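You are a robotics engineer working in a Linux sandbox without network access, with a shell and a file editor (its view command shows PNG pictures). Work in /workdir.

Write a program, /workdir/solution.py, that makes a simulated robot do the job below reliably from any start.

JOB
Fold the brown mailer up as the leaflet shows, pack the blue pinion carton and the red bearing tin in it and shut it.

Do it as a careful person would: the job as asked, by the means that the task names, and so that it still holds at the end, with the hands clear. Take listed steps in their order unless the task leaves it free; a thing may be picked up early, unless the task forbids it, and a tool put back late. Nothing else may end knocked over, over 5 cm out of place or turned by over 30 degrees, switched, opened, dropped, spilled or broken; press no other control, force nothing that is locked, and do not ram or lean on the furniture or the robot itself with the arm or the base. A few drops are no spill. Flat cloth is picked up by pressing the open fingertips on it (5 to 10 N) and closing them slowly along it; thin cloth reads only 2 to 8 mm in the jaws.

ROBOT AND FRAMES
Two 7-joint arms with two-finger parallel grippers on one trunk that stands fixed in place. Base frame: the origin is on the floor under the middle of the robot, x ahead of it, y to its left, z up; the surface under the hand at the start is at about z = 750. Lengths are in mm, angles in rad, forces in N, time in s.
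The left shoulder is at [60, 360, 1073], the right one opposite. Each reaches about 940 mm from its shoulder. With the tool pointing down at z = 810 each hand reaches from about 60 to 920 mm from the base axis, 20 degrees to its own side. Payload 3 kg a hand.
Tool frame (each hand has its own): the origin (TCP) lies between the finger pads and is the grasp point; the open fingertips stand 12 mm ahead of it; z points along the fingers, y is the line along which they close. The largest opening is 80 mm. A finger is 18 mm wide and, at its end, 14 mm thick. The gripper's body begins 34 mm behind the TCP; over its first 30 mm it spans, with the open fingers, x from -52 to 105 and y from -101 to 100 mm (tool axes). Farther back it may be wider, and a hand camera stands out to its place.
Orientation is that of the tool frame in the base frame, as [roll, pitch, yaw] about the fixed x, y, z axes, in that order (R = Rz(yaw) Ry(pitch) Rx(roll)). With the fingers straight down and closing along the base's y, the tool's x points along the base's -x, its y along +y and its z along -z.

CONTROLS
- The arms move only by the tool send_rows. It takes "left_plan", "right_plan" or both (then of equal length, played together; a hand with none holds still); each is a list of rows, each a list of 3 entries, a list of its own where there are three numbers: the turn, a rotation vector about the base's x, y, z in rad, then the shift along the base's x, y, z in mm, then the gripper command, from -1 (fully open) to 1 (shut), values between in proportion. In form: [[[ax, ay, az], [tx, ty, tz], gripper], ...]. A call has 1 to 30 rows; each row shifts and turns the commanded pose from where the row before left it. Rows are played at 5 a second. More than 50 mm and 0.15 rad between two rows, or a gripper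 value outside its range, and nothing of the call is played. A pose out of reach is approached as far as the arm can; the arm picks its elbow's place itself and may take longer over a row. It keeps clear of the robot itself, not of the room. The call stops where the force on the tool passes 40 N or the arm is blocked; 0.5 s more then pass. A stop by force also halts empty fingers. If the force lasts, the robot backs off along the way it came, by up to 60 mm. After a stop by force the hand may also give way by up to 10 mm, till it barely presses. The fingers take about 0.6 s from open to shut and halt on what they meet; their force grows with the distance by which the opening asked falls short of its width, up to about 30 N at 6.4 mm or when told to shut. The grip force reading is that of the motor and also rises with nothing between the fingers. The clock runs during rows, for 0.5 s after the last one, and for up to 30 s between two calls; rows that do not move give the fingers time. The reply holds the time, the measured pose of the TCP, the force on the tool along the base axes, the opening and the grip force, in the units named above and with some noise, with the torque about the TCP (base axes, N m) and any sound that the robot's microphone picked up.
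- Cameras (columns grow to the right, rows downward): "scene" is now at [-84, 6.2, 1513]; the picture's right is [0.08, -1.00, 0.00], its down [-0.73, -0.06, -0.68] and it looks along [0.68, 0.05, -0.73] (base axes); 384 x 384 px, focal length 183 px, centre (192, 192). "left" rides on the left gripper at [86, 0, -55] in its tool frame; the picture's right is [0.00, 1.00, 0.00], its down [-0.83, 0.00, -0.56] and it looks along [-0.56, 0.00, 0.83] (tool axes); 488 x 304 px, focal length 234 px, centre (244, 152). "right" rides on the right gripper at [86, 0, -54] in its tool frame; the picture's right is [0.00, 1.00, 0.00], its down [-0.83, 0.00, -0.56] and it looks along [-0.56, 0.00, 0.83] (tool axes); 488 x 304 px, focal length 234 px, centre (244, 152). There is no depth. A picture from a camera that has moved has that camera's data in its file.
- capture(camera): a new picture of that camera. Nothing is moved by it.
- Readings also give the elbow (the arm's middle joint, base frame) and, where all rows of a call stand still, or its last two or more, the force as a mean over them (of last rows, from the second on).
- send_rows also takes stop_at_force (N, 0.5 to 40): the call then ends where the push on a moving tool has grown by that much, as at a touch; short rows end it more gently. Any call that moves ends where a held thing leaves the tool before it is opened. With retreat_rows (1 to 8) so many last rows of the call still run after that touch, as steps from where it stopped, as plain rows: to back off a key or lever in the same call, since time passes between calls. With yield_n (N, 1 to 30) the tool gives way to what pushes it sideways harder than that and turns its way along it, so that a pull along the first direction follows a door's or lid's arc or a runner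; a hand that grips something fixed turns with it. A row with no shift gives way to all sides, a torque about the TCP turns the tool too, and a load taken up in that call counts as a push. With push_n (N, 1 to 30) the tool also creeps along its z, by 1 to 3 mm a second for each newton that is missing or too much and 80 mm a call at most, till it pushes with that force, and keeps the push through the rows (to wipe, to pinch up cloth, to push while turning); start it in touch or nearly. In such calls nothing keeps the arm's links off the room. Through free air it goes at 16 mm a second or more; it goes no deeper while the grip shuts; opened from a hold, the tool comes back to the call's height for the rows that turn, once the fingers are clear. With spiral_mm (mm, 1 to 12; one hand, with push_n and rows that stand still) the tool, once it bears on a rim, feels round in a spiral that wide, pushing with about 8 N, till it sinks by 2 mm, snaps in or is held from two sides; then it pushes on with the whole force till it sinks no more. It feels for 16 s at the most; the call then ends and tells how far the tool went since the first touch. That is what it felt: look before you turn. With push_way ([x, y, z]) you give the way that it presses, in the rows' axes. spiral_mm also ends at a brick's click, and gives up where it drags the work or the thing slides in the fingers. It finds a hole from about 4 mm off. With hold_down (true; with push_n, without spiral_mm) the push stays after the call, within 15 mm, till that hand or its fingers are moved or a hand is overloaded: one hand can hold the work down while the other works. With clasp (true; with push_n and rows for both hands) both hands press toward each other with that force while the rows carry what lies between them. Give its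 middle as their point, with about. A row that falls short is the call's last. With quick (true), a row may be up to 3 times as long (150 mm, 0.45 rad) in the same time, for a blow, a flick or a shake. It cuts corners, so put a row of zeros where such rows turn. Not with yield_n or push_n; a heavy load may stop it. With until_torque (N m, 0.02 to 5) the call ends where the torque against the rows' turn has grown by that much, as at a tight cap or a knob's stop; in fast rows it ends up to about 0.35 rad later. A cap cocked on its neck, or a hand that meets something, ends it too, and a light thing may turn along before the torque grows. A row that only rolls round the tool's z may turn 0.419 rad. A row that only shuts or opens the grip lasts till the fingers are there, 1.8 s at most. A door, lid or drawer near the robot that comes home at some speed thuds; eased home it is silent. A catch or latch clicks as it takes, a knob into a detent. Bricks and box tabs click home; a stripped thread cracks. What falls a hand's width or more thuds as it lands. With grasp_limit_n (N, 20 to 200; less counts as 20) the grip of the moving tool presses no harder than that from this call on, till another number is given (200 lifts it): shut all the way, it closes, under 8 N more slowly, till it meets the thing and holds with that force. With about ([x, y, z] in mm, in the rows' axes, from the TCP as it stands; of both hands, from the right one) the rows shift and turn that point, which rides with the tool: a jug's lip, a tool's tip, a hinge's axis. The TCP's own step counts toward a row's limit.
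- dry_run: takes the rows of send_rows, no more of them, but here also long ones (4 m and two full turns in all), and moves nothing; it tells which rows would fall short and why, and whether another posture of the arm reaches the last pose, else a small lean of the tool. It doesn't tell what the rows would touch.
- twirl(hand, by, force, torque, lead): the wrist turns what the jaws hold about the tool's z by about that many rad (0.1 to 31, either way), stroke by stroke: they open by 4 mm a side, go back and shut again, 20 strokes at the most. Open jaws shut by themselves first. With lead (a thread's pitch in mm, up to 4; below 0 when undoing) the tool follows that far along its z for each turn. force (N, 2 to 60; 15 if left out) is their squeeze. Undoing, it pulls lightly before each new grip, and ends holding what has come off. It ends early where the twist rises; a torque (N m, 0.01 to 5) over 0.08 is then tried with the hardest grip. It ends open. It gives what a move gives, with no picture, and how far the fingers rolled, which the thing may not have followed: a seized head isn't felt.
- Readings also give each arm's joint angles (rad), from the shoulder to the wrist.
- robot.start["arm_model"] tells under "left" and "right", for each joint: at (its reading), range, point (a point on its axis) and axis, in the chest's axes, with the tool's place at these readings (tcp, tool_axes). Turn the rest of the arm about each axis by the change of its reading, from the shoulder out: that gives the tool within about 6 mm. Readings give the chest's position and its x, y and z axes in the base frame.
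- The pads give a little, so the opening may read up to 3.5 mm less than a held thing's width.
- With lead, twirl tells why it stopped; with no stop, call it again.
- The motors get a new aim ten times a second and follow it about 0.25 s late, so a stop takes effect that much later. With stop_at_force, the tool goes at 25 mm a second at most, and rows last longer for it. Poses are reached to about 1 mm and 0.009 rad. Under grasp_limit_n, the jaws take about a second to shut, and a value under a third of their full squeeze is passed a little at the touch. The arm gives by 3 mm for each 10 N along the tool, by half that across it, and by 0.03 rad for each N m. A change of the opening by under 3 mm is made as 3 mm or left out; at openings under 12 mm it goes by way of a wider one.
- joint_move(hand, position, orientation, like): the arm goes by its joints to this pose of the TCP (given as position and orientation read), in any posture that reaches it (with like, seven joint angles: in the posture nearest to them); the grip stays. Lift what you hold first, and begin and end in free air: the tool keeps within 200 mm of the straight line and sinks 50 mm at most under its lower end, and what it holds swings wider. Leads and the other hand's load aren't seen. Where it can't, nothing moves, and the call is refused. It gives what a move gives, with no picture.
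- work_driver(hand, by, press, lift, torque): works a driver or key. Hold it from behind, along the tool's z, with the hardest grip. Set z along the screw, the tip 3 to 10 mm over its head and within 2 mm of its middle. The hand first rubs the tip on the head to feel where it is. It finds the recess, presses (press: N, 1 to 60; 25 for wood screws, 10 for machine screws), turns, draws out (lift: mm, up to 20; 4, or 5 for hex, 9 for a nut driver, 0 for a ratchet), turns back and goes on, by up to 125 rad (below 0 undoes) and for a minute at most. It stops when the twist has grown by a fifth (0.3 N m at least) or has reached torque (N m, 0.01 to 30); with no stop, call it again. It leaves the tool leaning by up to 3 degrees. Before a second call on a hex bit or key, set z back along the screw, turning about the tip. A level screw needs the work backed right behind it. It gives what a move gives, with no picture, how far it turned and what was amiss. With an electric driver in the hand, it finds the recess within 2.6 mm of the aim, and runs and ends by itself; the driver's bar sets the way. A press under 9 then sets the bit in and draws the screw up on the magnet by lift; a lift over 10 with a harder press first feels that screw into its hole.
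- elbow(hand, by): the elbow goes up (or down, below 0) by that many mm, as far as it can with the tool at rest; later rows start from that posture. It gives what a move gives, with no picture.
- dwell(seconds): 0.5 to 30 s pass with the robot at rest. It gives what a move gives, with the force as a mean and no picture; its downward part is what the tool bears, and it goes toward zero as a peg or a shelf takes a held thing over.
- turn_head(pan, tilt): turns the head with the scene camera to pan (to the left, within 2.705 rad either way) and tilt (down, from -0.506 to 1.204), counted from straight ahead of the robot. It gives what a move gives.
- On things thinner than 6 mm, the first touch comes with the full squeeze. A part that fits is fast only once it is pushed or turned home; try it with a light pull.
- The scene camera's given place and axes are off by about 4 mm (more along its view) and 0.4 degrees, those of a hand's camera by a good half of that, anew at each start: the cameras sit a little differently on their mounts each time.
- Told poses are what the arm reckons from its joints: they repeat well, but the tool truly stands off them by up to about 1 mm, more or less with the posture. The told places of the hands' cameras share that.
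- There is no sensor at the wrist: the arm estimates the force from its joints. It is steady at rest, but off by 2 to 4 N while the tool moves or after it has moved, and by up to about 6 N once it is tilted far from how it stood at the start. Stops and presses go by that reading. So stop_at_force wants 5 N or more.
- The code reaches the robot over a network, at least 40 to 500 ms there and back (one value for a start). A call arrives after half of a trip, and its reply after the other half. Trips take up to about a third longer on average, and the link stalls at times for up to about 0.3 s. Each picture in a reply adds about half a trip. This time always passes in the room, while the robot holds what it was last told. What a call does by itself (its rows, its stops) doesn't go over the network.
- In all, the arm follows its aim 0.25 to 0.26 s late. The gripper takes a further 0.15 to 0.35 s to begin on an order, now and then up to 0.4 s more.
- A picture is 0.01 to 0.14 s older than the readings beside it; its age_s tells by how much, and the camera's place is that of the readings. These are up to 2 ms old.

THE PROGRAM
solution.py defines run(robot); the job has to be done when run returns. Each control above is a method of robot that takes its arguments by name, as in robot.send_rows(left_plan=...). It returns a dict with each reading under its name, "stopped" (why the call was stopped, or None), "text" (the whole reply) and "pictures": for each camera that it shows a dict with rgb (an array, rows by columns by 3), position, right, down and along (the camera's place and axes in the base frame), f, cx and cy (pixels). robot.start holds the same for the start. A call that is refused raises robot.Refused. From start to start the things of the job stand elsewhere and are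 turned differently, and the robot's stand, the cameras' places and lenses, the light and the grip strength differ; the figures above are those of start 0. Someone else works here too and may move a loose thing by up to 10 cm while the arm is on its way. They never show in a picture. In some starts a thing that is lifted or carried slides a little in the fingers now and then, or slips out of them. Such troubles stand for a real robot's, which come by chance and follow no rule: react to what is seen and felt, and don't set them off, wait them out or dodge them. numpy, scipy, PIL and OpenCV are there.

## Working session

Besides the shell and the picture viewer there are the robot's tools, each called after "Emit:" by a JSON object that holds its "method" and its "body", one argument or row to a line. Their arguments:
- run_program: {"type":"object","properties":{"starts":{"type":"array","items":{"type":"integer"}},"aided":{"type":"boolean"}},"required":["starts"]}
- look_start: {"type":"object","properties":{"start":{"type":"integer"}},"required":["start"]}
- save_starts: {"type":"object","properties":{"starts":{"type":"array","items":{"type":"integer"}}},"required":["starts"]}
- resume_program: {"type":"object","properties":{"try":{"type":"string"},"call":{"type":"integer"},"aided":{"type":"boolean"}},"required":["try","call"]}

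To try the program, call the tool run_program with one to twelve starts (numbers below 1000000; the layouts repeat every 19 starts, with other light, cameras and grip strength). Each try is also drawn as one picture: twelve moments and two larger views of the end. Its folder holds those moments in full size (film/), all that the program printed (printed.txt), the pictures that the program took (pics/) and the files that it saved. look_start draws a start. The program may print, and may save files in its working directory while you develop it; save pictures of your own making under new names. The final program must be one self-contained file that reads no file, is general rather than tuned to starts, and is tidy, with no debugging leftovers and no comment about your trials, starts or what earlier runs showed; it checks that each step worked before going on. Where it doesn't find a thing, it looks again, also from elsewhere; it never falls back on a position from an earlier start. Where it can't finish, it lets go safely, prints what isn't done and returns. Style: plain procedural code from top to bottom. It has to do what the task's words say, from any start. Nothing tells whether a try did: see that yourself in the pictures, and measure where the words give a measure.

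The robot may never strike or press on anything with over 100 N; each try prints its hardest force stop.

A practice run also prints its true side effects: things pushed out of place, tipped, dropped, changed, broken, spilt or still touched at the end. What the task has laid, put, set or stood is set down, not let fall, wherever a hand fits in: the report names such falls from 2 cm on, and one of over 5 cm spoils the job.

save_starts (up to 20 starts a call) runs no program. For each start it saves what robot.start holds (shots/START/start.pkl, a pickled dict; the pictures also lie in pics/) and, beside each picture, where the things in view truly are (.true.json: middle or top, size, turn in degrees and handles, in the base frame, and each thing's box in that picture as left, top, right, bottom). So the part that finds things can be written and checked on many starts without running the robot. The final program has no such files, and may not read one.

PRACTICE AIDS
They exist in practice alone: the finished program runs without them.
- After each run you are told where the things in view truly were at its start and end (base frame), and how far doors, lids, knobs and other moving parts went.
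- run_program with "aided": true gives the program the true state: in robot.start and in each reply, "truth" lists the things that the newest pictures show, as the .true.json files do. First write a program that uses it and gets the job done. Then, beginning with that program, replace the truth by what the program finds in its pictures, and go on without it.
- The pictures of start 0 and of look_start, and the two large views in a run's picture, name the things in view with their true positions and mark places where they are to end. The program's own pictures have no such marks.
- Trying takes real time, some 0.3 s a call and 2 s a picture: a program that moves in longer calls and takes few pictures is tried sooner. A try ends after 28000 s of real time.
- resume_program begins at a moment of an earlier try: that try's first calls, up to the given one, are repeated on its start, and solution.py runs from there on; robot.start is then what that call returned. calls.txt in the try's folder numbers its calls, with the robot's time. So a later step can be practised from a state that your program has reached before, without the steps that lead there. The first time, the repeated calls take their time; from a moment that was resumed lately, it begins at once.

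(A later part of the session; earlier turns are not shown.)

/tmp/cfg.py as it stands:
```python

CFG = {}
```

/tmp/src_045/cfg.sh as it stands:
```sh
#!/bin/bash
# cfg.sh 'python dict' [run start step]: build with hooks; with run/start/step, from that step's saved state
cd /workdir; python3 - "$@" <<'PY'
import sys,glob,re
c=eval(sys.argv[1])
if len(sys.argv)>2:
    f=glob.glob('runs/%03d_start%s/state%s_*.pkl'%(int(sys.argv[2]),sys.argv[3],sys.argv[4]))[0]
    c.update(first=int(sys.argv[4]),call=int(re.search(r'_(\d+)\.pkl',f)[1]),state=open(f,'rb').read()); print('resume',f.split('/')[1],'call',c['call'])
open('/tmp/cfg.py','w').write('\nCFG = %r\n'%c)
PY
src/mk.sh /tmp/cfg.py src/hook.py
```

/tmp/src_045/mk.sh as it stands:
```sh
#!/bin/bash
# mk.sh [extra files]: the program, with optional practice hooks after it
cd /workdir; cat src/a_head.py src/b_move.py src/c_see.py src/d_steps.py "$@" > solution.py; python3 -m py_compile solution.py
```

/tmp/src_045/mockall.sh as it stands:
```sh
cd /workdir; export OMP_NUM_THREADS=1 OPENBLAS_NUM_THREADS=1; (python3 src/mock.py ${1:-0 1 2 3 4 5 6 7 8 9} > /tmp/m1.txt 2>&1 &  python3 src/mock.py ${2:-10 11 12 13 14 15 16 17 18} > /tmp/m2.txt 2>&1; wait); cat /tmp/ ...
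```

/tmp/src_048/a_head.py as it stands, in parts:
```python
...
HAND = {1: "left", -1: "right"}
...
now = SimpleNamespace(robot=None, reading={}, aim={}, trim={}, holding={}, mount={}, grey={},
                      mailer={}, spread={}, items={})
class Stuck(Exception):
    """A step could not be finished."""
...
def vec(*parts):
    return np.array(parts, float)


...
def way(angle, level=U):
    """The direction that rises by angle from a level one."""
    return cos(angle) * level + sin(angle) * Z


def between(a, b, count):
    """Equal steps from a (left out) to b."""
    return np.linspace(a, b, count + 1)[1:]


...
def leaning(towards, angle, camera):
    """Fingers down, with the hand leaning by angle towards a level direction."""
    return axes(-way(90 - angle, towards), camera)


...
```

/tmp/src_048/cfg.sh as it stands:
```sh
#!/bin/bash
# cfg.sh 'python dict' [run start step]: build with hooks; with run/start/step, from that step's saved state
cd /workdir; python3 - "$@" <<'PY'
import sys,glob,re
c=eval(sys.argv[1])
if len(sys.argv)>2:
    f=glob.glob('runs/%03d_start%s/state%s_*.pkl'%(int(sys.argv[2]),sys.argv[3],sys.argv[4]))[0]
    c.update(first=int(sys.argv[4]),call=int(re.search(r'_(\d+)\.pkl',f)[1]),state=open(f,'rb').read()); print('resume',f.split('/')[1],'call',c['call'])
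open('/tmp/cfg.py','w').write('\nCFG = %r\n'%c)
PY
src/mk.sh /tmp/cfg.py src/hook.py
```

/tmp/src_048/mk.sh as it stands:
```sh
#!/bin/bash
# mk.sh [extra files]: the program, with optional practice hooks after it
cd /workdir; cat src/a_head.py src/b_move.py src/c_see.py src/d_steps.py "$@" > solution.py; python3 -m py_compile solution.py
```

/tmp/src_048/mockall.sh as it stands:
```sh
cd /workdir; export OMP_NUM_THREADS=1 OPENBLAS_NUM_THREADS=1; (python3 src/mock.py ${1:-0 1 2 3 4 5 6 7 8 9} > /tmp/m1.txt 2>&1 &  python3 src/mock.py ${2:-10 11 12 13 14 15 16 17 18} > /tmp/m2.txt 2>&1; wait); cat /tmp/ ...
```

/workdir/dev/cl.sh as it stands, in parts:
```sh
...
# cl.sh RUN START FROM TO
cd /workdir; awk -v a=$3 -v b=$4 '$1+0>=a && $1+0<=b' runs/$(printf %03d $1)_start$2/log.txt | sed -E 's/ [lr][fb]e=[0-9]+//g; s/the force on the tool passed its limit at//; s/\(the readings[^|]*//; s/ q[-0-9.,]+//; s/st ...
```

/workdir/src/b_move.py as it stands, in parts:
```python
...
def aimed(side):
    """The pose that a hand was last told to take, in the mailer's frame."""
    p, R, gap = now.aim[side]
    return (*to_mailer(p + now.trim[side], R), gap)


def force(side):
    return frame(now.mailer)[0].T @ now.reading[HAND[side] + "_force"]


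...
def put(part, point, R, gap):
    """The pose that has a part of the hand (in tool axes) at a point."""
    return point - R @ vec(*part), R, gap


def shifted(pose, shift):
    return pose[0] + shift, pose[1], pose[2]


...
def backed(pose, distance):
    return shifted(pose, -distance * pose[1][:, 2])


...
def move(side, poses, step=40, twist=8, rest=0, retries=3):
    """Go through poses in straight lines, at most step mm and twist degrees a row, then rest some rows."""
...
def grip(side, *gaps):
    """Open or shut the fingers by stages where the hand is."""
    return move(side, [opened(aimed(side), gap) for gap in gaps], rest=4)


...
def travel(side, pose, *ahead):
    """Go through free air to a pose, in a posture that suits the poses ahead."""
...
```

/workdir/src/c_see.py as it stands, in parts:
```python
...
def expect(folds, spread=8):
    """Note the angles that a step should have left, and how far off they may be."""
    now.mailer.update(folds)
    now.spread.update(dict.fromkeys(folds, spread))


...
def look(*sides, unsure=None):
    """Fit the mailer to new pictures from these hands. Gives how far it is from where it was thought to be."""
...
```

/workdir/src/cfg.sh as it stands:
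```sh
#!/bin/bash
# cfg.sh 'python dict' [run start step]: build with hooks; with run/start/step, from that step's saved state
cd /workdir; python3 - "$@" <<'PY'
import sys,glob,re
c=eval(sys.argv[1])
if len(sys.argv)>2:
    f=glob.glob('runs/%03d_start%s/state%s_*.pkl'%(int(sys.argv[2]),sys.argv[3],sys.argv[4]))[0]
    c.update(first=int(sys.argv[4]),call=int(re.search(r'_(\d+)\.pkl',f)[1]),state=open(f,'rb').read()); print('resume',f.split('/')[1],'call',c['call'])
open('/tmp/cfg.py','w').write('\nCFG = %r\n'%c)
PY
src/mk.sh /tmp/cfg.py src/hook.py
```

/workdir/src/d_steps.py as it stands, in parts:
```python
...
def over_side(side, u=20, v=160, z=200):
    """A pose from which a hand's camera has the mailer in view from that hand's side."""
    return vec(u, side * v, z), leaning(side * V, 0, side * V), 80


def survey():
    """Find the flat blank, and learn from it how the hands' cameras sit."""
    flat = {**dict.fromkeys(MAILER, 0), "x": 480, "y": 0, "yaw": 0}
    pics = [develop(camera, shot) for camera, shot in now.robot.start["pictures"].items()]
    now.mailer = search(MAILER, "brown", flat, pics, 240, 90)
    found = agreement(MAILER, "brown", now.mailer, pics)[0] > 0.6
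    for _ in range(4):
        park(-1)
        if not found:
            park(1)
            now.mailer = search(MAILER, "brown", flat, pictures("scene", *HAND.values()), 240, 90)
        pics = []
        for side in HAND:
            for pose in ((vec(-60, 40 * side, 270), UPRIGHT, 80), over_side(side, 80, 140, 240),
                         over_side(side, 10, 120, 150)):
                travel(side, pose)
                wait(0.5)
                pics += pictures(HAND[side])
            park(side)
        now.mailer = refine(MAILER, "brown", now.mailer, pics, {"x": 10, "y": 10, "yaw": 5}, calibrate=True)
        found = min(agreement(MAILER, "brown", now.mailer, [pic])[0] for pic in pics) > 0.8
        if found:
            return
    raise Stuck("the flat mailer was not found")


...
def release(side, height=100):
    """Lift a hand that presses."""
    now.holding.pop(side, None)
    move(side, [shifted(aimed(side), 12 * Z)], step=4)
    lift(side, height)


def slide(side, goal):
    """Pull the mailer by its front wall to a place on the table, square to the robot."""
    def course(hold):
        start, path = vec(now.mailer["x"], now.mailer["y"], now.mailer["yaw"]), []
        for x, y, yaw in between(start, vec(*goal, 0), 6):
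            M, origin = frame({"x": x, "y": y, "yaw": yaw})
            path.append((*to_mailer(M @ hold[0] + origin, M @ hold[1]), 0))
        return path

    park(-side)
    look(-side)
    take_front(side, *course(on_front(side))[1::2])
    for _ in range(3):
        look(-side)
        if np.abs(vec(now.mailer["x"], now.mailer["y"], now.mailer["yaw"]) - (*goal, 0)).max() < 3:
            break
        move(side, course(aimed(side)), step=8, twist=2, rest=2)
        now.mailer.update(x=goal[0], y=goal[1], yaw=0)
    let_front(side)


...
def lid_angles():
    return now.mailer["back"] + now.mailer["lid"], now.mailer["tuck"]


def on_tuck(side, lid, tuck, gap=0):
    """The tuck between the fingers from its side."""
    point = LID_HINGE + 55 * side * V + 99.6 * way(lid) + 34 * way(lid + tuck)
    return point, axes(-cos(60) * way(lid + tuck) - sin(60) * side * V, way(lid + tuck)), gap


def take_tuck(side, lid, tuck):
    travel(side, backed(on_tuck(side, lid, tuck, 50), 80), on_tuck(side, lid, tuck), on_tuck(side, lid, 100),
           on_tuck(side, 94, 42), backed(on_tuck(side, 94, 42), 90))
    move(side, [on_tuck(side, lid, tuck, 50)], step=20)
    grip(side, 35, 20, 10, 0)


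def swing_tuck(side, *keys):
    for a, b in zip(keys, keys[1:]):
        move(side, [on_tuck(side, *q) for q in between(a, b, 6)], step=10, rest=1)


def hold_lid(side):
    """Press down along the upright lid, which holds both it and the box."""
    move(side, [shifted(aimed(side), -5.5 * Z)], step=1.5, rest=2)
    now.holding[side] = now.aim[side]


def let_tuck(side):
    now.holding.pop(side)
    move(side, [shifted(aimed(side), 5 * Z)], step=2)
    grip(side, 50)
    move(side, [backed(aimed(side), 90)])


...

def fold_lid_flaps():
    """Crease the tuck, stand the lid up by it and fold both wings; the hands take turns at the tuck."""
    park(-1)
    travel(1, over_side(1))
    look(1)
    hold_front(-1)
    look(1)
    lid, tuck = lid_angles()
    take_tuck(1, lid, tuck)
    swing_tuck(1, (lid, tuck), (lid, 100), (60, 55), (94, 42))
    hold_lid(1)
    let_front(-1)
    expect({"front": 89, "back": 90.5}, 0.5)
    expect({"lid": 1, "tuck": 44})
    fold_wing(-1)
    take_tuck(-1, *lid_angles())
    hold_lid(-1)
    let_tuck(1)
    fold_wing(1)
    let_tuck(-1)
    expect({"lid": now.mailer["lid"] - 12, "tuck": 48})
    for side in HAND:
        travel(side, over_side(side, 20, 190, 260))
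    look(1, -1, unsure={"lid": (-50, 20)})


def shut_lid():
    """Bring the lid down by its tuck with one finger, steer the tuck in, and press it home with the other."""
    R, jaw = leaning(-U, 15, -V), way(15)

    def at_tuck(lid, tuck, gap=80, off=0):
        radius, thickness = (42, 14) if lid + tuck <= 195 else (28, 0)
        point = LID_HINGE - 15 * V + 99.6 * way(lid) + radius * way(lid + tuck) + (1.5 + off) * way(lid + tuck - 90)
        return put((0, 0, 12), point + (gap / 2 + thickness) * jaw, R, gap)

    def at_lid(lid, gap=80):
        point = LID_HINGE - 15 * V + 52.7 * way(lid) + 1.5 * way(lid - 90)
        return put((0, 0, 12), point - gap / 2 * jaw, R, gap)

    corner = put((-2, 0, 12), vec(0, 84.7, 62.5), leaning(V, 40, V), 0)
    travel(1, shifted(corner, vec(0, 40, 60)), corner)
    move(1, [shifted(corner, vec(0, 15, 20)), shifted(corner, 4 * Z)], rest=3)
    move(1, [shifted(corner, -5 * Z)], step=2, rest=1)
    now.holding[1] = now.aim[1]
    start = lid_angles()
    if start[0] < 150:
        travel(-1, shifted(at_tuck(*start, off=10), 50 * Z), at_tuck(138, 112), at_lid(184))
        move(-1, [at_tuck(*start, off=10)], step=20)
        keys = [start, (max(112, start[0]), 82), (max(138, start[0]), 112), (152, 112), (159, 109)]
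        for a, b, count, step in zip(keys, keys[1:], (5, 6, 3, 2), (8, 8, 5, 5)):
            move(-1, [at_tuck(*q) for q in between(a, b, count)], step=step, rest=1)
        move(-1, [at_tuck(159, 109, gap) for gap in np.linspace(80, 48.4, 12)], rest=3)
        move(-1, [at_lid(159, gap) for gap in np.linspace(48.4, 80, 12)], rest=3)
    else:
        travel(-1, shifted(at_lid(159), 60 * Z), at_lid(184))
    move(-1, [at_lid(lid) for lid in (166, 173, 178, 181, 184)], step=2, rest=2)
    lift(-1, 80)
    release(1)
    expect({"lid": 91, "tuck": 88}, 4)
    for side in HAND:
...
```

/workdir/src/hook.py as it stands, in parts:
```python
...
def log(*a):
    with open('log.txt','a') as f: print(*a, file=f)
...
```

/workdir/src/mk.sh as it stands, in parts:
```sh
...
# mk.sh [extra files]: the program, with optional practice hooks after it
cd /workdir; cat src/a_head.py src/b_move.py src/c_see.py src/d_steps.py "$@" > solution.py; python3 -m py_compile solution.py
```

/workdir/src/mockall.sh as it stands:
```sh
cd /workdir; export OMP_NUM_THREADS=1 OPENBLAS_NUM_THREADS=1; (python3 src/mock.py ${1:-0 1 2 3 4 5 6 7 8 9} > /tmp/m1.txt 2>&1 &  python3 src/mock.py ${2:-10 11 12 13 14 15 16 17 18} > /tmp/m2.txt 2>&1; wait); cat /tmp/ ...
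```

```bash
cd /workdir; awk '/^== 11/{f=1} f' runs/049_start97/log.txt | sed -E 's/ [lr][fb]e=[0-9+-]+//g; s/ [lr][OTI]=[0-9+-]+//g; s/ q[-0-9.,]+//' | cut -c1-130 | head -20;  grep -h "LOOK fold_lid_flaps" runs/049_start96/log.txt | tail -1
```

```text
== 11 shutting the lid call 471 t=855
472 shut_lid.J t=859 l p[  1. 134. 131.] F[ 3. -3. -2.] g80 | F=90 B=91 L=-10 t=50 lw=90 rw=93 | [-1.  0.  1.] y0 t0
473 shut_lid t=861 l p[  1. 134. 131.] F[ 3. -2. -1.] g0 | F=90 B=91 L=-10 t=50 lw=90 rw=93 | [-1.  0.  1.] y0 t0
474 shut_lid t=862 l p[ 0. 93. 74.] F[ 2. -2. -2.] g0 | F=90 B=91 L=-10 t=50 lw=90 rw=93 | [-1.  0.  1.] y0 t0
475 shut_lid t=864 l p[ 0. 93. 71.] F[-1. -1. 12.] g0 | F=90 B=91 L=-10 t=50 lw=90 rw=93 | [-1.  0.  1.] y0 t0
476 shut_lid.J t=867 r p[101. -15. 277.] F[-1. -1. -1.] g80 H11 | F=90 B=91 L=-10 t=50 lw=90 rw=93 | [-1.  0.  1.] y0 t0
477 shut_lid t=868 r p[100. -15. 227.] F[-1. -1.  1.] g80 H11 | F=90 B=91 L=-10 t=50 lw=90 rw=93 | [-1.  0.  1.] y0 t0
478 shut_lid t=873 r p[ 23. -15. 172.] F[-2. -2.  1.] g80 H11 | F=90 B=91 L=19 t=85 lw=90 rw=93 | [-1.  0.  1.] y0 t0
479 shut_lid t=876 r p[  2. -15. 126.] F[-3. -1.  2.] g80 H10 | F=90 B=90 L=46 t=111 lw=90 rw=93 | [0. 0. 1.] y0 t0
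480 shut_lid t=878 r p[ -5. -15. 104.] F[-1. -0. -0.] g80 H12 | F=90 B=90 L=60 t=110 lw=90 rw=93 | [0. 0. 1.] y0 t0
481 shut_lid t=879 r p[ -9. -15.  92.] F[-3. -1.  1.] g80 H10 | F=90 B=90 L=68 t=108 lw=90 rw=93 | [0. 0. 1.] y0 t0
482 shut_lid t=883 r p[-22. -15.  89.] F[ 2. -3.  1.] g49 H8 | F=90 L=67 t=107 lw=90 rw=93 | [ 3. -1.  1.] y1 t0
483 shut_lid t=887 r p[-38. -16.  84.] F[ 2. -1.  2.] g80 H7 | F=90 L=67 t=105 lw=90 rw=93 | [ 1. -1.  1.] y1 t0
484 shut_lid t=891 r p[-42. -15.  62.] F[-1. -2.  2.] g80 H7 | F=89 L=92 t=88 lw=90 rw=93 | [ 1. -1.  1.] y1 t0
485 shut_lid t=892 r p[-43. -16. 141.] F[ 1. -1. -2.] g80 H7 | F=89 B=91 L=92 t=88 lw=90 rw=93 | [ 1. -1.  1.] y1 t0
486 release t=894 l p[ 0. 94. 77.] F[ 3. -1. -3.] g0 | F=89 B=91 L=92 t=88 lw=90 rw=93 | [ 1. -1.  1.] y1 t0
487 release t=895 l p[  0.  94. 177.] F[ 4. -1. -2.] g0 | F=89 B=91 L=92 t=88 lw=90 rw=93 | [ 1. -1.  1.] y1 t0
488 shut_lid.J t=898 l p[ 20. 160. 200.] F[ 1. -0. -0.] g0 | F=89 B=91 L=92 t=88 lw=90 rw=93 | [ 1. -1.  1.] y1 t0
489 shut_lid t=900 l p[ 20. 160. 200.] F[ 1. -1. -0.] g80 | F=89 B=91 L=92 t=88 lw=90 rw=93 | [ 1. -1.  1.] y1 t0
490 shut_lid.J t=902 r p[  20. -160.  200.] F[ 0. -3. -1.] g80 | B=91 L=92 lw=90 rw=93 | [ 1. -1.  1.] y1 t0
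458 LOOK fold_lid_flaps lr 0.3s d(1.0 1.1 0.2)n7 L=-9+2 t=49-3 lfe=89+1 lO=90-1 lT=92-2 lI=87+3 lw=90-1 rfe=89+1 rO=90+0 rT=92-2 rI=87+3 rw=94-1 moved 1.1
```

```bash
cd /workdir; grep -h "STOP.*force on the tool" runs/04[5689]_start*/log.txt | sed -E 's/^[0-9]+ ([a-z_.JWE]+) t=[0-9]+ ([lr]?).*\((left|right) hand\).*/\1 mover=\2 stopped=\3/' | sort | uniq -c | sort -rn; grep -h "STOP" runs/04[5689]_start*/log.txt | grep -v "force on the tool\|held thing" | cut -c1-200 | head; for d in runs/04[689]_start*; do awk '/^== 11/{f=1} f&&/shut_lid t/' $d/log.txt | grep " r p" | sed -n '3,5p;7p' | sed -E 's/.* H([0-9-]+) .*L=([0-9]+) t=([0-9]+).*\| \[ *([-0-9]+)\..* y([-0-9]+).*/H\1 \2,\3 u\4 y\5;/' | tr '\n' ' '; echo; done | cut -c1-120
```

```text
     16 pry mover=r stopped=right
     11 roll_side mover=l stopped=right
      8 lift_lid mover=l stopped=right
      7 pry mover=l stopped=left
      7 crease_inner mover=l stopped=left
      4 pry mover=l stopped=right
      3 roll_side mover=r stopped=right
      3 roll_side mover=l stopped=left
      2 shut_lid mover=r stopped=left
      2 release mover=r stopped=right
      2 release mover=l stopped=left
      1 pry mover=r stopped=left
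      1 fold_back mover=l stopped=right
      1 crease_inner.J mover=r stopped=left
      1 crease_inner mover=r stopped=left
      1 crease_inner mover=l stopped=right
H11 47,113 u-2 y-0; H11 59,113 u-1 y-0; H12 62,111 u-1 y-0; H12 64,122 u-5 y-2; 
H9 42,110 u1 y1; H9 46,113 u1 y1; H8 52,100 u5 y3; H4 65,118 u-2 y-1; 
H20 46,112 u-1 y-1; H20 60,113 u-1 y-1; H20 68,111 u-0 y-1; H24 67,113 u-0 y0; 
H14 44,111 u0 y0; H13 52,112 u1 y0; H13 54,112 u1 y0; H15 66,116 u-1 y-1; 
H14 47,114 u-2 y0; H12 62,114 u-2 y0; H12 69,110 u-2 y0; H11 67,105 u-1 y1; 
H11 46,113 u-1 y-0; H11 56,113 u-2 y-0; H11 58,112 u-2 y-0; H10 63,121 u-6 y-2; 
H16 46,112 u-1 y1; H15 60,112 u-1 y1; H15 67,108 u-1 y1; H12 66,105 u0 y1; 
H21 46,110 u-0 y-0; H21 60,111 u-0 y-0; H19 67,108 u-0 y-0; H18 67,105 u1 y1; 
H14 48,109 u-0 y-0; H15 61,109 u0 y-0; H14 68,105 u0 y1; H6 69,104 u3 y-0; 
H14 46,110 u0 y0; H14 59,111 u0 y0; H13 65,108 u0 y0; H13 65,115 u-2 y-1; 
H17 46,110 u-0 y0; H17 60,111 u-0 y0; H17 68,107 u-0 y0; H15 67,105 u1 y1; 
H15 45,112 u-1 y-0; H15 55,113 u-1 y-0; H14 58,112 u-1 y-0; H14 65,106 u-2 y-1; 
H14 46,111 u-1 y-0; H15 60,112 u0 y1; H14 67,109 u0 y1; H17 68,109 u2 y2; 
H12 45,111 u-1 y-0; H12 60,112 u0 y-0; H11 65,109 u0 y-0; H8 67,105 u1 y1; 
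H7 46,110 u-1 y0; H7 60,112 u-1 y0; H6 67,108 u-1 y0; H-1 68,104 u3 y1; 
H14 46,110 u-0 y0; H14 60,111 u-0 y0; H14 67,108 u1 y0; H10 67,105 u1 y0; 
H13 46,113 u-1 y-0; H13 60,114 u-1 y-0; H12 67,110 u-1 y-0; H9 67,105 u0 y1; 
H12 46,110 u0 y0; H13 60,111 u0 y0; H12 63,109 u0 y0; H12 66,117 u-2 y-1; 
H12 46,111 u-1 y-0; H12 60,111 u-0 y-0; H12 68,109 u-0 y-0; H11 67,105 u1 y1; 
H15 46,109 u0 y-0; H15 60,110 u0 y-0; H15 67,107 u0 y-0; H12 69,104 u2 y1; 
H12 19,84 u-1 y-1; H11 42,112 u-1 y-1; H11 53,113 u-1 y0; H1 62,124 u-5 y-3; 
H16 46,110 u-1 y-0; H15 59,112 u-1 y-0; H16 65,108 u-1 y-0; H14 68,105 u-0 y-0; 
H18 46,110 u-0 y0; H19 60,111 u1 y0; H18 67,108 u1 y0; H14 68,105 u2 y0; 
H12 47,111 u-1 y-1; H1 46,91 u18 y1; H9 53,92 u18 y1; H8 73,71 u18 y0; 
H10 46,111 u0 y0; H12 60,110 u0 y0; H10 68,108 u0 y0; H7 67,105 u1 y1; 
H17 46,109 u1 y0; H16 60,109 u1 y0; H16 67,107 u1 y0; H13 67,105 u3 y1; 
```

```bash
cd /workdir; cat > /tmp/ed.py <<'EOF'
def edit(path, pairs):
    s=open('/workdir/src/'+path).read()
    for a,b in pairs:
        assert s.count(a)==1, (s.count(a), a)
        s=s.replace(a,b)
    open('/workdir/src/'+path,'w').write(s)
def block(path, first, last, new):
    s=open('/workdir/src/'+path).read(); a=s.index(first); b=s.index(last,a)
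    open('/workdir/src/'+path,'w').write(s[:a]+new+s[b:])
EOF
python3 - <<'EOF'
exec(open('/tmp/ed.py').read())
block('d_steps.py','def take_tuck(','def hold_lid(','''def take_tuck(side, *keys):
    """Take the tuck where the first pair of angles (lid, tuck) has it, and swing it through the others."""
    travel(side, backed(on_tuck(side, *keys[0], 50), 80), *[on_tuck(side, *key) for key in keys],
           backed(on_tuck(side, *keys[-1]), 90))
    move(side, [on_tuck(side, *keys[0], 50)], step=20)
    grip(side, 35, 20, 10, 0)
    for a, b in zip(keys, keys[1:]):
        move(side, [on_tuck(side, *q) for q in between(a, b, 6)], step=10, rest=1)


''')
edit('d_steps.py',[
("""    now.holding.pop(side)
    move(side, [shifted(aimed(side), 5 * Z)], step=2)
    grip(side, 50)
""","""    if now.holding.pop(side, None):
        move(side, [shifted(aimed(side), 5 * Z)], step=2)
    grip(side, 50)
"""),
("""    take_tuck(1, lid, tuck)
    swing_tuck(1, (lid, tuck), (lid, 100), (60, 55), (94, 42))
""","""    take_tuck(1, (lid, tuck), (lid, 100), (60, 55), (94, 42))
"""),
("take_tuck(-1, *lid_angles())","take_tuck(-1, lid_angles())"),
("""    expect({"lid": now.mailer["lid"] - 12, "tuck": 48})
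    for side in HAND:
        travel(side, over_side(side, 20, 190, 260))
    look(1, -1, unsure={"lid": (-50, 20)})

""","""    see_open_lid()

"""),
("def fold_lid_flaps():",'''def see_open_lid():
    expect({"lid": -9, "tuck": 48})
    for side in HAND:
        travel(side, over_side(side, 20, 190, 260))
    look(1, -1, unsure={"lid": (-50, 50)})


def fold_lid_flaps():'''),
("range(3):\n            try:","range(4):\n            try:"),
])
block('d_steps.py','def shut_lid(','    def at_tuck(','''def hold_box():
    """Press the box to the table by the outer edge of its left wall, where the lid and its wing pass clear."""
    corner = put((-2, 0, 12), vec(0, 84.7, 62.5), leaning(V, 38, V), 0)
    travel(1, shifted(corner, vec(0, 40, 60)), corner)
    move(1, [shifted(corner, vec(0, 15, 20)), shifted(corner, 4 * Z)], rest=3)
    idle = force(1)[2]
    move(1, [shifted(corner, -5 * Z)], step=2, rest=1)
    missing = np.clip(21 + idle - force(1)[2], 0, 15)
    move(1, [shifted(aimed(1), -0.3 * missing * Z)], step=1.5, rest=1)
    now.holding[1] = now.aim[1]


def reopen_lid():
    """Bend a half shut lid back by its tuck: the tuck can only be steered in against the spring of an upright lid."""
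    lid, tuck = lid_angles()
    hold_box()
    take_tuck(-1, (lid, tuck), (90, tuck), (43, tuck), (80, tuck))
    let_tuck(-1)
    release(1)
    see_open_lid()


def shut_lid():
    """Bring the lid down by its tuck with one finger, steer the tuck in, and press it home with the other."""
    R, jaw = leaning(-U, 15, -V), way(15)

''')
block('d_steps.py','    corner = put((-2, 0, 12), vec(0, 84.7, 62.5), leaning(V, 40, V), 0)','        move(-1, [at_tuck(159, 109, gap)','''    lid, tuck = lid_angles()
    tucked = lid > 150 and tuck > 76
    if lid > 96 and not tucked:
        reopen_lid()
    hold_box()
    if not tucked:
        start = lid_angles()
        travel(-1, shifted(at_tuck(*start, off=10), 50 * Z), at_tuck(138, 112), at_lid(184))
        move(-1, [at_tuck(*start, off=10)], step=20)
        keys = [start, (112, 82), (138, 112), (152, 112), (159, 109)]
        for a, b, count, step in zip(keys, keys[1:], (5, 6, 3, 2), (8, 8, 5, 5)):
            if "stopped" in move(-1, [at_tuck(*q) for q in between(a, b, count)], step=step, rest=1, retries=0):
                raise Stuck("the hold on the box was lost before the tuck was in")
''')
EOF
sed -n '/^def shut_lid/,/^# -----/p' src/d_steps.py | tail -36; grep -h '"text"' /dev/null; grep -m3 -h "stopped" runs/049_start96/calls.txt | cut -c1-200; src/mockall.sh "0 3" "6 15"
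```

```text
        return put((0, 0, 12), point + (gap / 2 + thickness) * jaw, R, gap)

    def at_lid(lid, gap=80):
        point = LID_HINGE - 15 * V + 52.7 * way(lid) + 1.5 * way(lid - 90)
        return put((0, 0, 12), point - gap / 2 * jaw, R, gap)

    lid, tuck = lid_angles()
    tucked = lid > 150 and tuck > 76
    if lid > 96 and not tucked:
        reopen_lid()
    hold_box()
    if not tucked:
        start = lid_angles()
        travel(-1, shifted(at_tuck(*start, off=10), 50 * Z), at_tuck(138, 112), at_lid(184))
        move(-1, [at_tuck(*start, off=10)], step=20)
        keys = [start, (112, 82), (138, 112), (152, 112), (159, 109)]
        for a, b, count, step in zip(keys, keys[1:], (5, 6, 3, 2), (8, 8, 5, 5)):
            if "stopped" in move(-1, [at_tuck(*q) for q in between(a, b, count)], step=step, rest=1, retries=0):
                raise Stuck("the hold on the box was lost before the tuck was in")
        move(-1, [at_tuck(159, 109, gap) for gap in np.linspace(80, 48.4, 12)], rest=3)
        move(-1, [at_lid(159, gap) for gap in np.linspace(48.4, 80, 12)], rest=3)
    else:
        travel(-1, shifted(at_lid(159), 60 * Z), at_lid(184))
    move(-1, [at_lid(lid) for lid in (166, 173, 178, 181, 184)], step=2, rest=2)
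    lift(-1, 80)
    release(1)
    expect({"lid": 91, "tuck": 88}, 4)
    for side in HAND:
        travel(side, over_side(side))
    look(1, -1, unsure={"lid": (0, 92), "tuck": (40, 100)})
    lid, tuck = lid_angles()
    if lid < 174 or tuck < 76:
        raise Stuck("the lid does not stay shut with its tuck inside")


# ---------------------------------------------------------------- the job
0 at 463 -60 fold_front:arms=24 park:arms=37 approach:rJdev=-92 hold_floor:rJdev=-75 pry:elbowcall=-1 fold_wing:rJdev=-76
3 at 468 -45 fold_front:arms=18 pry:arms=45 park:arms=11 fold_back:leaflet=-0 pry:shirt=-2 pick_up:shirt=-8 pick_up:elbowcall=-1 fold_wing:rJdev=-87
6 at 500 -50 fold_front:arms=24 pry:elbowcall=-1
15 at 500 50 fold_front:arms=18 pry:arms=45 park:arms=38 pry:elbowcall=-1 roll_side:elbowcall=-1 pick_up:shirt=2 park:rJdev=-73 fold_wing:wall=26
```

```bash
cd /workdir; python3 - <<'EOF'
s=open('src/cfg.sh').read()
s=s.replace("""f=glob.glob('runs/%03d_start%s/state%s_*.pkl'%(int(sys.argv[2]),sys.argv[3],sys.argv[4]))[0]""","""f=sorted(glob.glob('runs/%03d_start%s/state%s_%s.pkl'%(int(sys.argv[2]),sys.argv[3],sys.argv[4],(sys.argv+['*'])[5])))[0]""")
open('src/cfg.sh','w').write(s)
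EOF
cat > dev/tl.sh <<'EOF'
#!/bin/bash
# tl.sh RUN START: compact log of the lid steps
sed -E 's/ [lr][fb]e=[0-9+-]+//g; s/ [lr][OTIw]=[0-9+-]+//g; s/ q[-0-9.,]+//; s/ [FB]=(89|9[01]) / /g; s/ [FB]=(89|9[01]) / /g; s/the force on the tool passed its limit at//; s/\(the readings[^|]*//' /workdir/runs/$(printf %03d $1)_start$2/log.txt | grep -v "\.J t\|let_go t\|^$" | cut -c1-${W:-120}
EOF
chmod +x dev/tl.sh; src/cfg.sh "{}" 49 96 11 492
```

```text
resume 049_start96 call 492
```

Emit:
{"method": "resume_program", "body": {
  "try": "049_start96",
  "call": 492,
  "aided": true
}}

```text
start 96: the program ran to its end; ended at 959 s after 45 calls; force stops 2, the hardest at 40 N; side effects: none; picture: runs/050_start96/film.png
truly, at the start (base frame, mm): brown mailer middle [529.0, 60.0, 751.0], turned -96.0 degrees; blue pinion carton middle [690.0, 264.0, 759.0], turned 13.0 degrees; brown mailer inside top [533.0, 60.0, 753.0], turned -96.0 degrees; red bearing tin middle [605.0, -180.0, 758.0], turned -111.0 degrees; yellow club t-shirt middle [611.0, 462.0, 802.0], its own corners (two of the hem, then the upper outer ends) [[731.0, 483.0, 805.0], [728.0, 418.0, 800.0], [641.0, 391.0, 801.0], [645.0, 534.0, 803.0]], the middle of its top edge [736.0, 462.0, 799.0], 27% lying open; brown mailer left inner wall middle [550.0, 240.0, 751.0], turned to -0.0 degrees (shut 90.0, open 0.0); folded yellow club t-shirt middle [631.0, 469.0, 781.0], turned -89.0 degrees; brown mailer left wall top middle [546.0, 207.0, 751.0], turned to -0.0 degrees (shut 90.0, open 0.0); folded yellow club t-shirt middle [629.0, 461.0, 760.0], turned -91.0 degrees; brown mailer left outer wall middle [542.0, 174.0, 751.0], turned to -0.0 degrees (shut 90.0, open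 0.0); brown mailer left back ear middle [621.0, 153.0, 751.0], turned to 0.0 degrees (shut 90.0, open 0.0); brown mailer left lid wing middle [702.0, 136.0, 751.0], turned to 0.0 degrees (shut 90.0, open 0.0); brown mailer right inner wall middle [509.0, -119.0, 751.0], turned to -0.0 degrees (shut 90.0, open 0.0); brown mailer left front ear middle [461.0, 171.0, 751.0], turned to -0.0 degrees (shut 90.0, open 0.0); instruction sheet middle [485.0, -400.0, 750.0], its own corners [[373.0, -337.0, 750.0], [388.0, -485.0, 750.0], [597.0, -463.0, 750.0], [582.0, -316.0, 750.0]], 100% lying open; brown mailer right wall top middle [513.0, -87.0, 751.0], turned to -0.0 degrees (shut 90.0, open 0.0)
truly, at the end (base frame, mm): brown mailer middle [521.0, 59.0, 751.0], turned -87.0 degrees; brown mailer right wall top middle [525.0, -21.0, 812.0], turned to 91.2 degrees (shut 90.0, open 0.0); brown mailer left wall top middle [517.0, 140.0, 812.0], turned to 90.6 degrees (shut 90.0, open 0.0); brown mailer right outer wall middle [525.0, -24.0, 782.0], turned to 89.5 degrees (shut 90.0, open 0.0); brown mailer right lid wing middle [526.0, -11.0, 788.0], turned to 94.0 degrees (shut 90.0, open 0.0); brown mailer left lid wing middle [519.0, 131.0, 788.0], turned to 90.0 degrees (shut 90.0, open 0.0); brown mailer left outer wall middle [517.0, 143.0, 782.0], turned to 89.5 degrees (shut 90.0, open 0.0); brown mailer right inner wall middle [525.0, -17.0, 783.0], turned to 88.2 degrees (shut 90.0, open 0.0); brown mailer left inner wall middle [518.0, 136.0, 783.0], turned to 88.8 degrees (shut 90.0, open 0.0); brown mailer lid middle [522.0, 59.0, 810.0], turned to 91.5 degrees (shut 90.0, open 0.0); brown mailer back wall middle [572.0, 62.0, 782.0], turned to 91.1 degrees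 (shut 90.0, open 0.0); brown mailer front wall middle [469.0, 57.0, 782.0], turned to 89.3 degrees (shut 90.0, open 0.0); yellow club t-shirt middle [611.0, 462.0, 802.0], its own corners (two of the hem, then the upper outer ends) [[731.0, 483.0, 805.0], [728.0, 418.0, 800.0], [641.0, 391.0, 801.0], [645.0, 534.0, 803.0]], the middle of its top edge [736.0, 462.0, 799.0], 27% lying open; folded yellow club t-shirt middle [629.0, 461.0, 760.0], turned -91.0 degrees; instruction sheet middle [485.0, -400.0, 750.0], its own corners [[373.0, -337.0, 750.0], [388.0, -485.0, 750.0], [597.0, -463.0, 750.0], [582.0, -316.0, 750.0]], 100% lying open
truly, parts that move: brown mailer left inner wall turns from 90 (shut) to 0 (open) degrees: -0 at the start, -0 to 154.2 on the way, 88.8 at the end; brown mailer left wall top turns from 90 (shut) to 0 (open) degrees: -0 at the start, -0 to 94.1 on the way, 90.6 at the end; brown mailer left outer wall turns from 90 (shut) to 0 (open) degrees: -0 at the start, -0 to 90.5 on the way, 89.5 at the end; brown mailer left back ear turns from 90 (shut) to 0 (open) degrees: 0 at the start, 0 to 157.9 on the way, 89.5 at the end; brown mailer left lid wing turns from 90 (shut) to 0 (open) degrees: 0 at the start, -1.1 to 158.3 on the way, 90 at the end; brown mailer right inner wall turns from 90 (shut) to 0 (open) degrees: -0 at the start, -0 to 154.3 on the way, 88.2 at the end; brown mailer left front ear turns from 90 (shut) to 0 (open) degrees: -0 at the start, -0 to 152.1 on the way, 89.4 at the end; brown mailer right wall top turns from 90 (shut) to 0 (open) degrees: -0 at the start, -0 to 94.1 on the way, 91.2 at the end
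The mailer is folded, packed and shut.
```

```bash
cd /workdir; dev/tl.sh 50 96 | head -60
```

```text
== 11 shutting the lid call 492 t=871
494 hold_box t=875 l p[ -1. 134. 130.] F[ 0. -0.  2.] g0 | L=48 t=45 | [-1. -1.  1.] y-0 t0
495 hold_box t=877 l p[-0. 94. 75.] F[ 0. -1.  2.] g0 | L=48 t=45 | [-1. -1.  1.] y-0 t0
496 hold_box t=879 l p[-0. 94. 70.] F[-4.  2. 15.] g0 | L=48 t=45 | [-1. -1.  1.] y-0 t0
497 hold_box t=880 l p[ 1. 94. 69.] F[-3.  3. 21.] g0 | L=48 t=45 | [-1. -1.  1.] y-0 t0
499 take_tuck t=886 r p[ -98. -124.  123.] F[-3. -3.  4.] g50 H19 | L=48 | [-0. -1.  1.] y-0 t0
500 take_tuck t=888 r p[-58. -54. 125.] F[-1. -3.  4.] g50 H18 | L=48 t=45 | [-0. -1.  1.] y-0 t0
501 take_tuck t=891 r p[-57. -55. 126.] F[-1. -3.  3.] g3 H18 | L=49 t=44 | [-0. -2.  1.] y-0 t0
502 take_tuck t=894 r p[ 29. -54. 186.] F[-1. -2.  1.] g3 H17 | L=2 t=43 | [-0. -2.  2.] y-0 t0
503 take_tuck t=897 r p[127. -55. 166.] F[-0. -0.  4.] g3 H16 | B=88 L=-43 t=41 | [ 1. -3.  1.] y1 t0
504 take_tuck t=900 r p[ 51. -55. 189.] F[-3. -3. -2.] g3 H17 | L=-8 t=42 | [ 1. -3.  2.] y-0 t1
505 let_tuck t=902 r p[ 51. -54. 189.] F[-1. -2.  3.] g50 H16 | L=-5 t=44 | [ 1. -3.  1.] y-0 t0
506 let_tuck t=904 r p[  26. -133.  226.] F[-1. -1.  2.] g50 H11 | L=-5 t=44 | [ 1. -3.  1.] y-0 t0
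507 release t=905 l p[-0. 94. 75.] F[0. 1. 0.] g0 | L=-5 t=44 | [-0. -4.  1.] y1 t0
508 release t=906 l p[ -1.  93. 175.] F[ 1. -1. -0.] g0 | L=-5 t=44 | [-0. -4.  1.] y1 t0
509 see_open_lid t=908 l p[ -1.  94. 230.] F[ 0.  1. -1.] g0 | L=-5 t=44 | [-0. -4.  1.] y1 t0
511 see_open_lid t=911 l p[ 20. 190. 260.] F[ 1. -1. -1.] g80 | L=-5 t=44 | [-0. -4.  1.] y1 t0
513 see_open_lid t=916 r p[  20. -191.  260.] F[ 1. -2.  2.] g80 | L=-5 t=44 | [-0. -4.  1.] y1 t0
515 LOOK see_open_lid lr 0.3s d(1.0 1.0 0.3)n7 L=-5+0 t=44-2 moved 3.9
517 hold_box t=920 l p[  0. 134. 131.] F[0. 1. 2.] g0 | L=-5 t=44 | [-1. -1.  1.] y0 t0
518 hold_box t=922 l p[-1. 93. 75.] F[0. 1. 1.] g0 | L=-5 t=44 | [-1. -1.  1.] y0 t0
519 hold_box t=924 l p[ 0. 94. 70.] F[-1.  2. 15.] g0 | L=-5 t=44 | [-1. -1.  1.] y0 t0
520 hold_box t=925 l p[ 0. 94. 70.] F[-1.  2. 18.] g0 | L=-5 t=44 | [-1. -1.  1.] y0 t0
522 shut_lid t=928 r p[ 94. -15. 228.] F[ 1. -0.  2.] g80 H18 | L=-5 t=44 | [-1. -1.  1.] y0 t0
523 shut_lid t=932 r p[ 22. -14. 173.] F[ 0. -2.  4.] g80 H17 | L=22 t=81 | [-1. -1.  1.] y0 t0
524 shut_lid t=935 r p[  1. -14. 127.] F[-2.  0.  5.] g80 H17 | L=48 t=111 | [-1. -1.  1.] y0 t0
525 shut_lid t=937 r p[ -5. -15. 104.] F[-5. -0.  4.] g80 H17 | L=59 t=111 | [-0. -1.  1.] y0 t0
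526 shut_lid t=938 r p[ -9. -14.  93.] F[-3.  0.  4.] g80 H17 | L=62 t=109 | [-0. -1.  1.] y0 t0
527 shut_lid t=942 r p[-23. -15.  89.] F[ 3. -1.  6.] g50 H16 | L=65 t=112 | [-0. -1.  1.] y0 t0
528 shut_lid t=946 r p[-38. -15.  84.] F[2. 0. 1.] g80 H15 | L=66 t=105 | [-0. -2.  1.] y0 t0
529 shut_lid t=950 r p[-43. -15.  63.] F[-2.  1.  7.] g80 H15 | L=92 t=88 | [-0. -2.  1.] y0 t0
530 shut_lid t=951 r p[-43. -16. 142.] F[ 0. -1.  1.] g80 H15 | L=92 t=88 | [-0. -2.  1.] y0 t0
531 release t=952 l p[-0. 93. 75.] F[ 1. -0.  1.] g0 | L=92 t=88 | [-1. -3.  1.] y0 t0
532 release t=953 l p[ -1.  94. 176.] F[-0. -1.  1.] g0 | L=92 t=88 | [-1. -3.  1.] y0 t0
534 shut_lid t=957 l p[ 21. 160. 200.] F[-1. -2. -1.] g80 | L=92 t=88 | [-1. -3.  1.] y0 t0
537 LOOK shut_lid lr 0.4s d(0.5 1.1 0.2)n7 moved 1.7
```

```bash
cd /workdir; ls; ls src dev; wc -l src/*.py; cat src/mk.sh src/cfg.sh
```

```text
__pycache__
dev
m.png
m2.png
m3.png
pics
rect.py
runs
shots
solution.py
src
start0
t1.py
t2.py
dev:
arm.py
cl.sh
e1.py
e10.py
e11.py
e12.py
e13.py
e14.py
e15.py
e16.py
e17.py
e18.py
e19.py
e2.py
e20.py
e3.py
e4.py
e5.py
e6.py
e7.py
e8.py
e9.py
geo.py
l.sh
l2.sh
lay.py
lib.py
mk.sh
mock.py
model.py
mont.py
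poses.json
s1.py
s2.py
s3.py
seat.py
sum.sh
tl.sh
vl.py

src:
a_head.py
b_move.py
c_see.py
cfg.sh
d_steps.py
hook.py
mk.sh
mock.py
mockall.sh
  167 src/a_head.py
  271 src/b_move.py
  274 src/c_see.py
  904 src/d_steps.py
  115 src/hook.py
   80 src/mock.py
 1811 total
#!/bin/bash
# mk.sh [extra files]: the program, with optional practice hooks after it
cd /workdir; cat src/a_head.py src/b_move.py src/c_see.py src/d_steps.py "$@" > solution.py; python3 -m py_compile solution.py
#!/bin/bash
# cfg.sh 'python dict' [run start step]: build with hooks; with run/start/step, from that step's saved state
cd /workdir; python3 - "$@" <<'PY'
import sys,glob,re
c=eval(sys.argv[1])
if len(sys.argv)>2:
    f=sorted(glob.glob('runs/%03d_start%s/state%s_%s.pkl'%(int(sys.argv[2]),sys.argv[3],sys.argv[4],(sys.argv+['*'])[5])))[0]
    c.update(first=int(sys.argv[4]),call=int(re.search(r'_(\d+)\.pkl',f)[1]),state=open(f,'rb').read()); print('resume',f.split('/')[1],'call',c['call'])
open('/tmp/cfg.py','w').write('\nCFG = %r\n'%c)
PY
src/mk.sh /tmp/cfg.py src/hook.py
```

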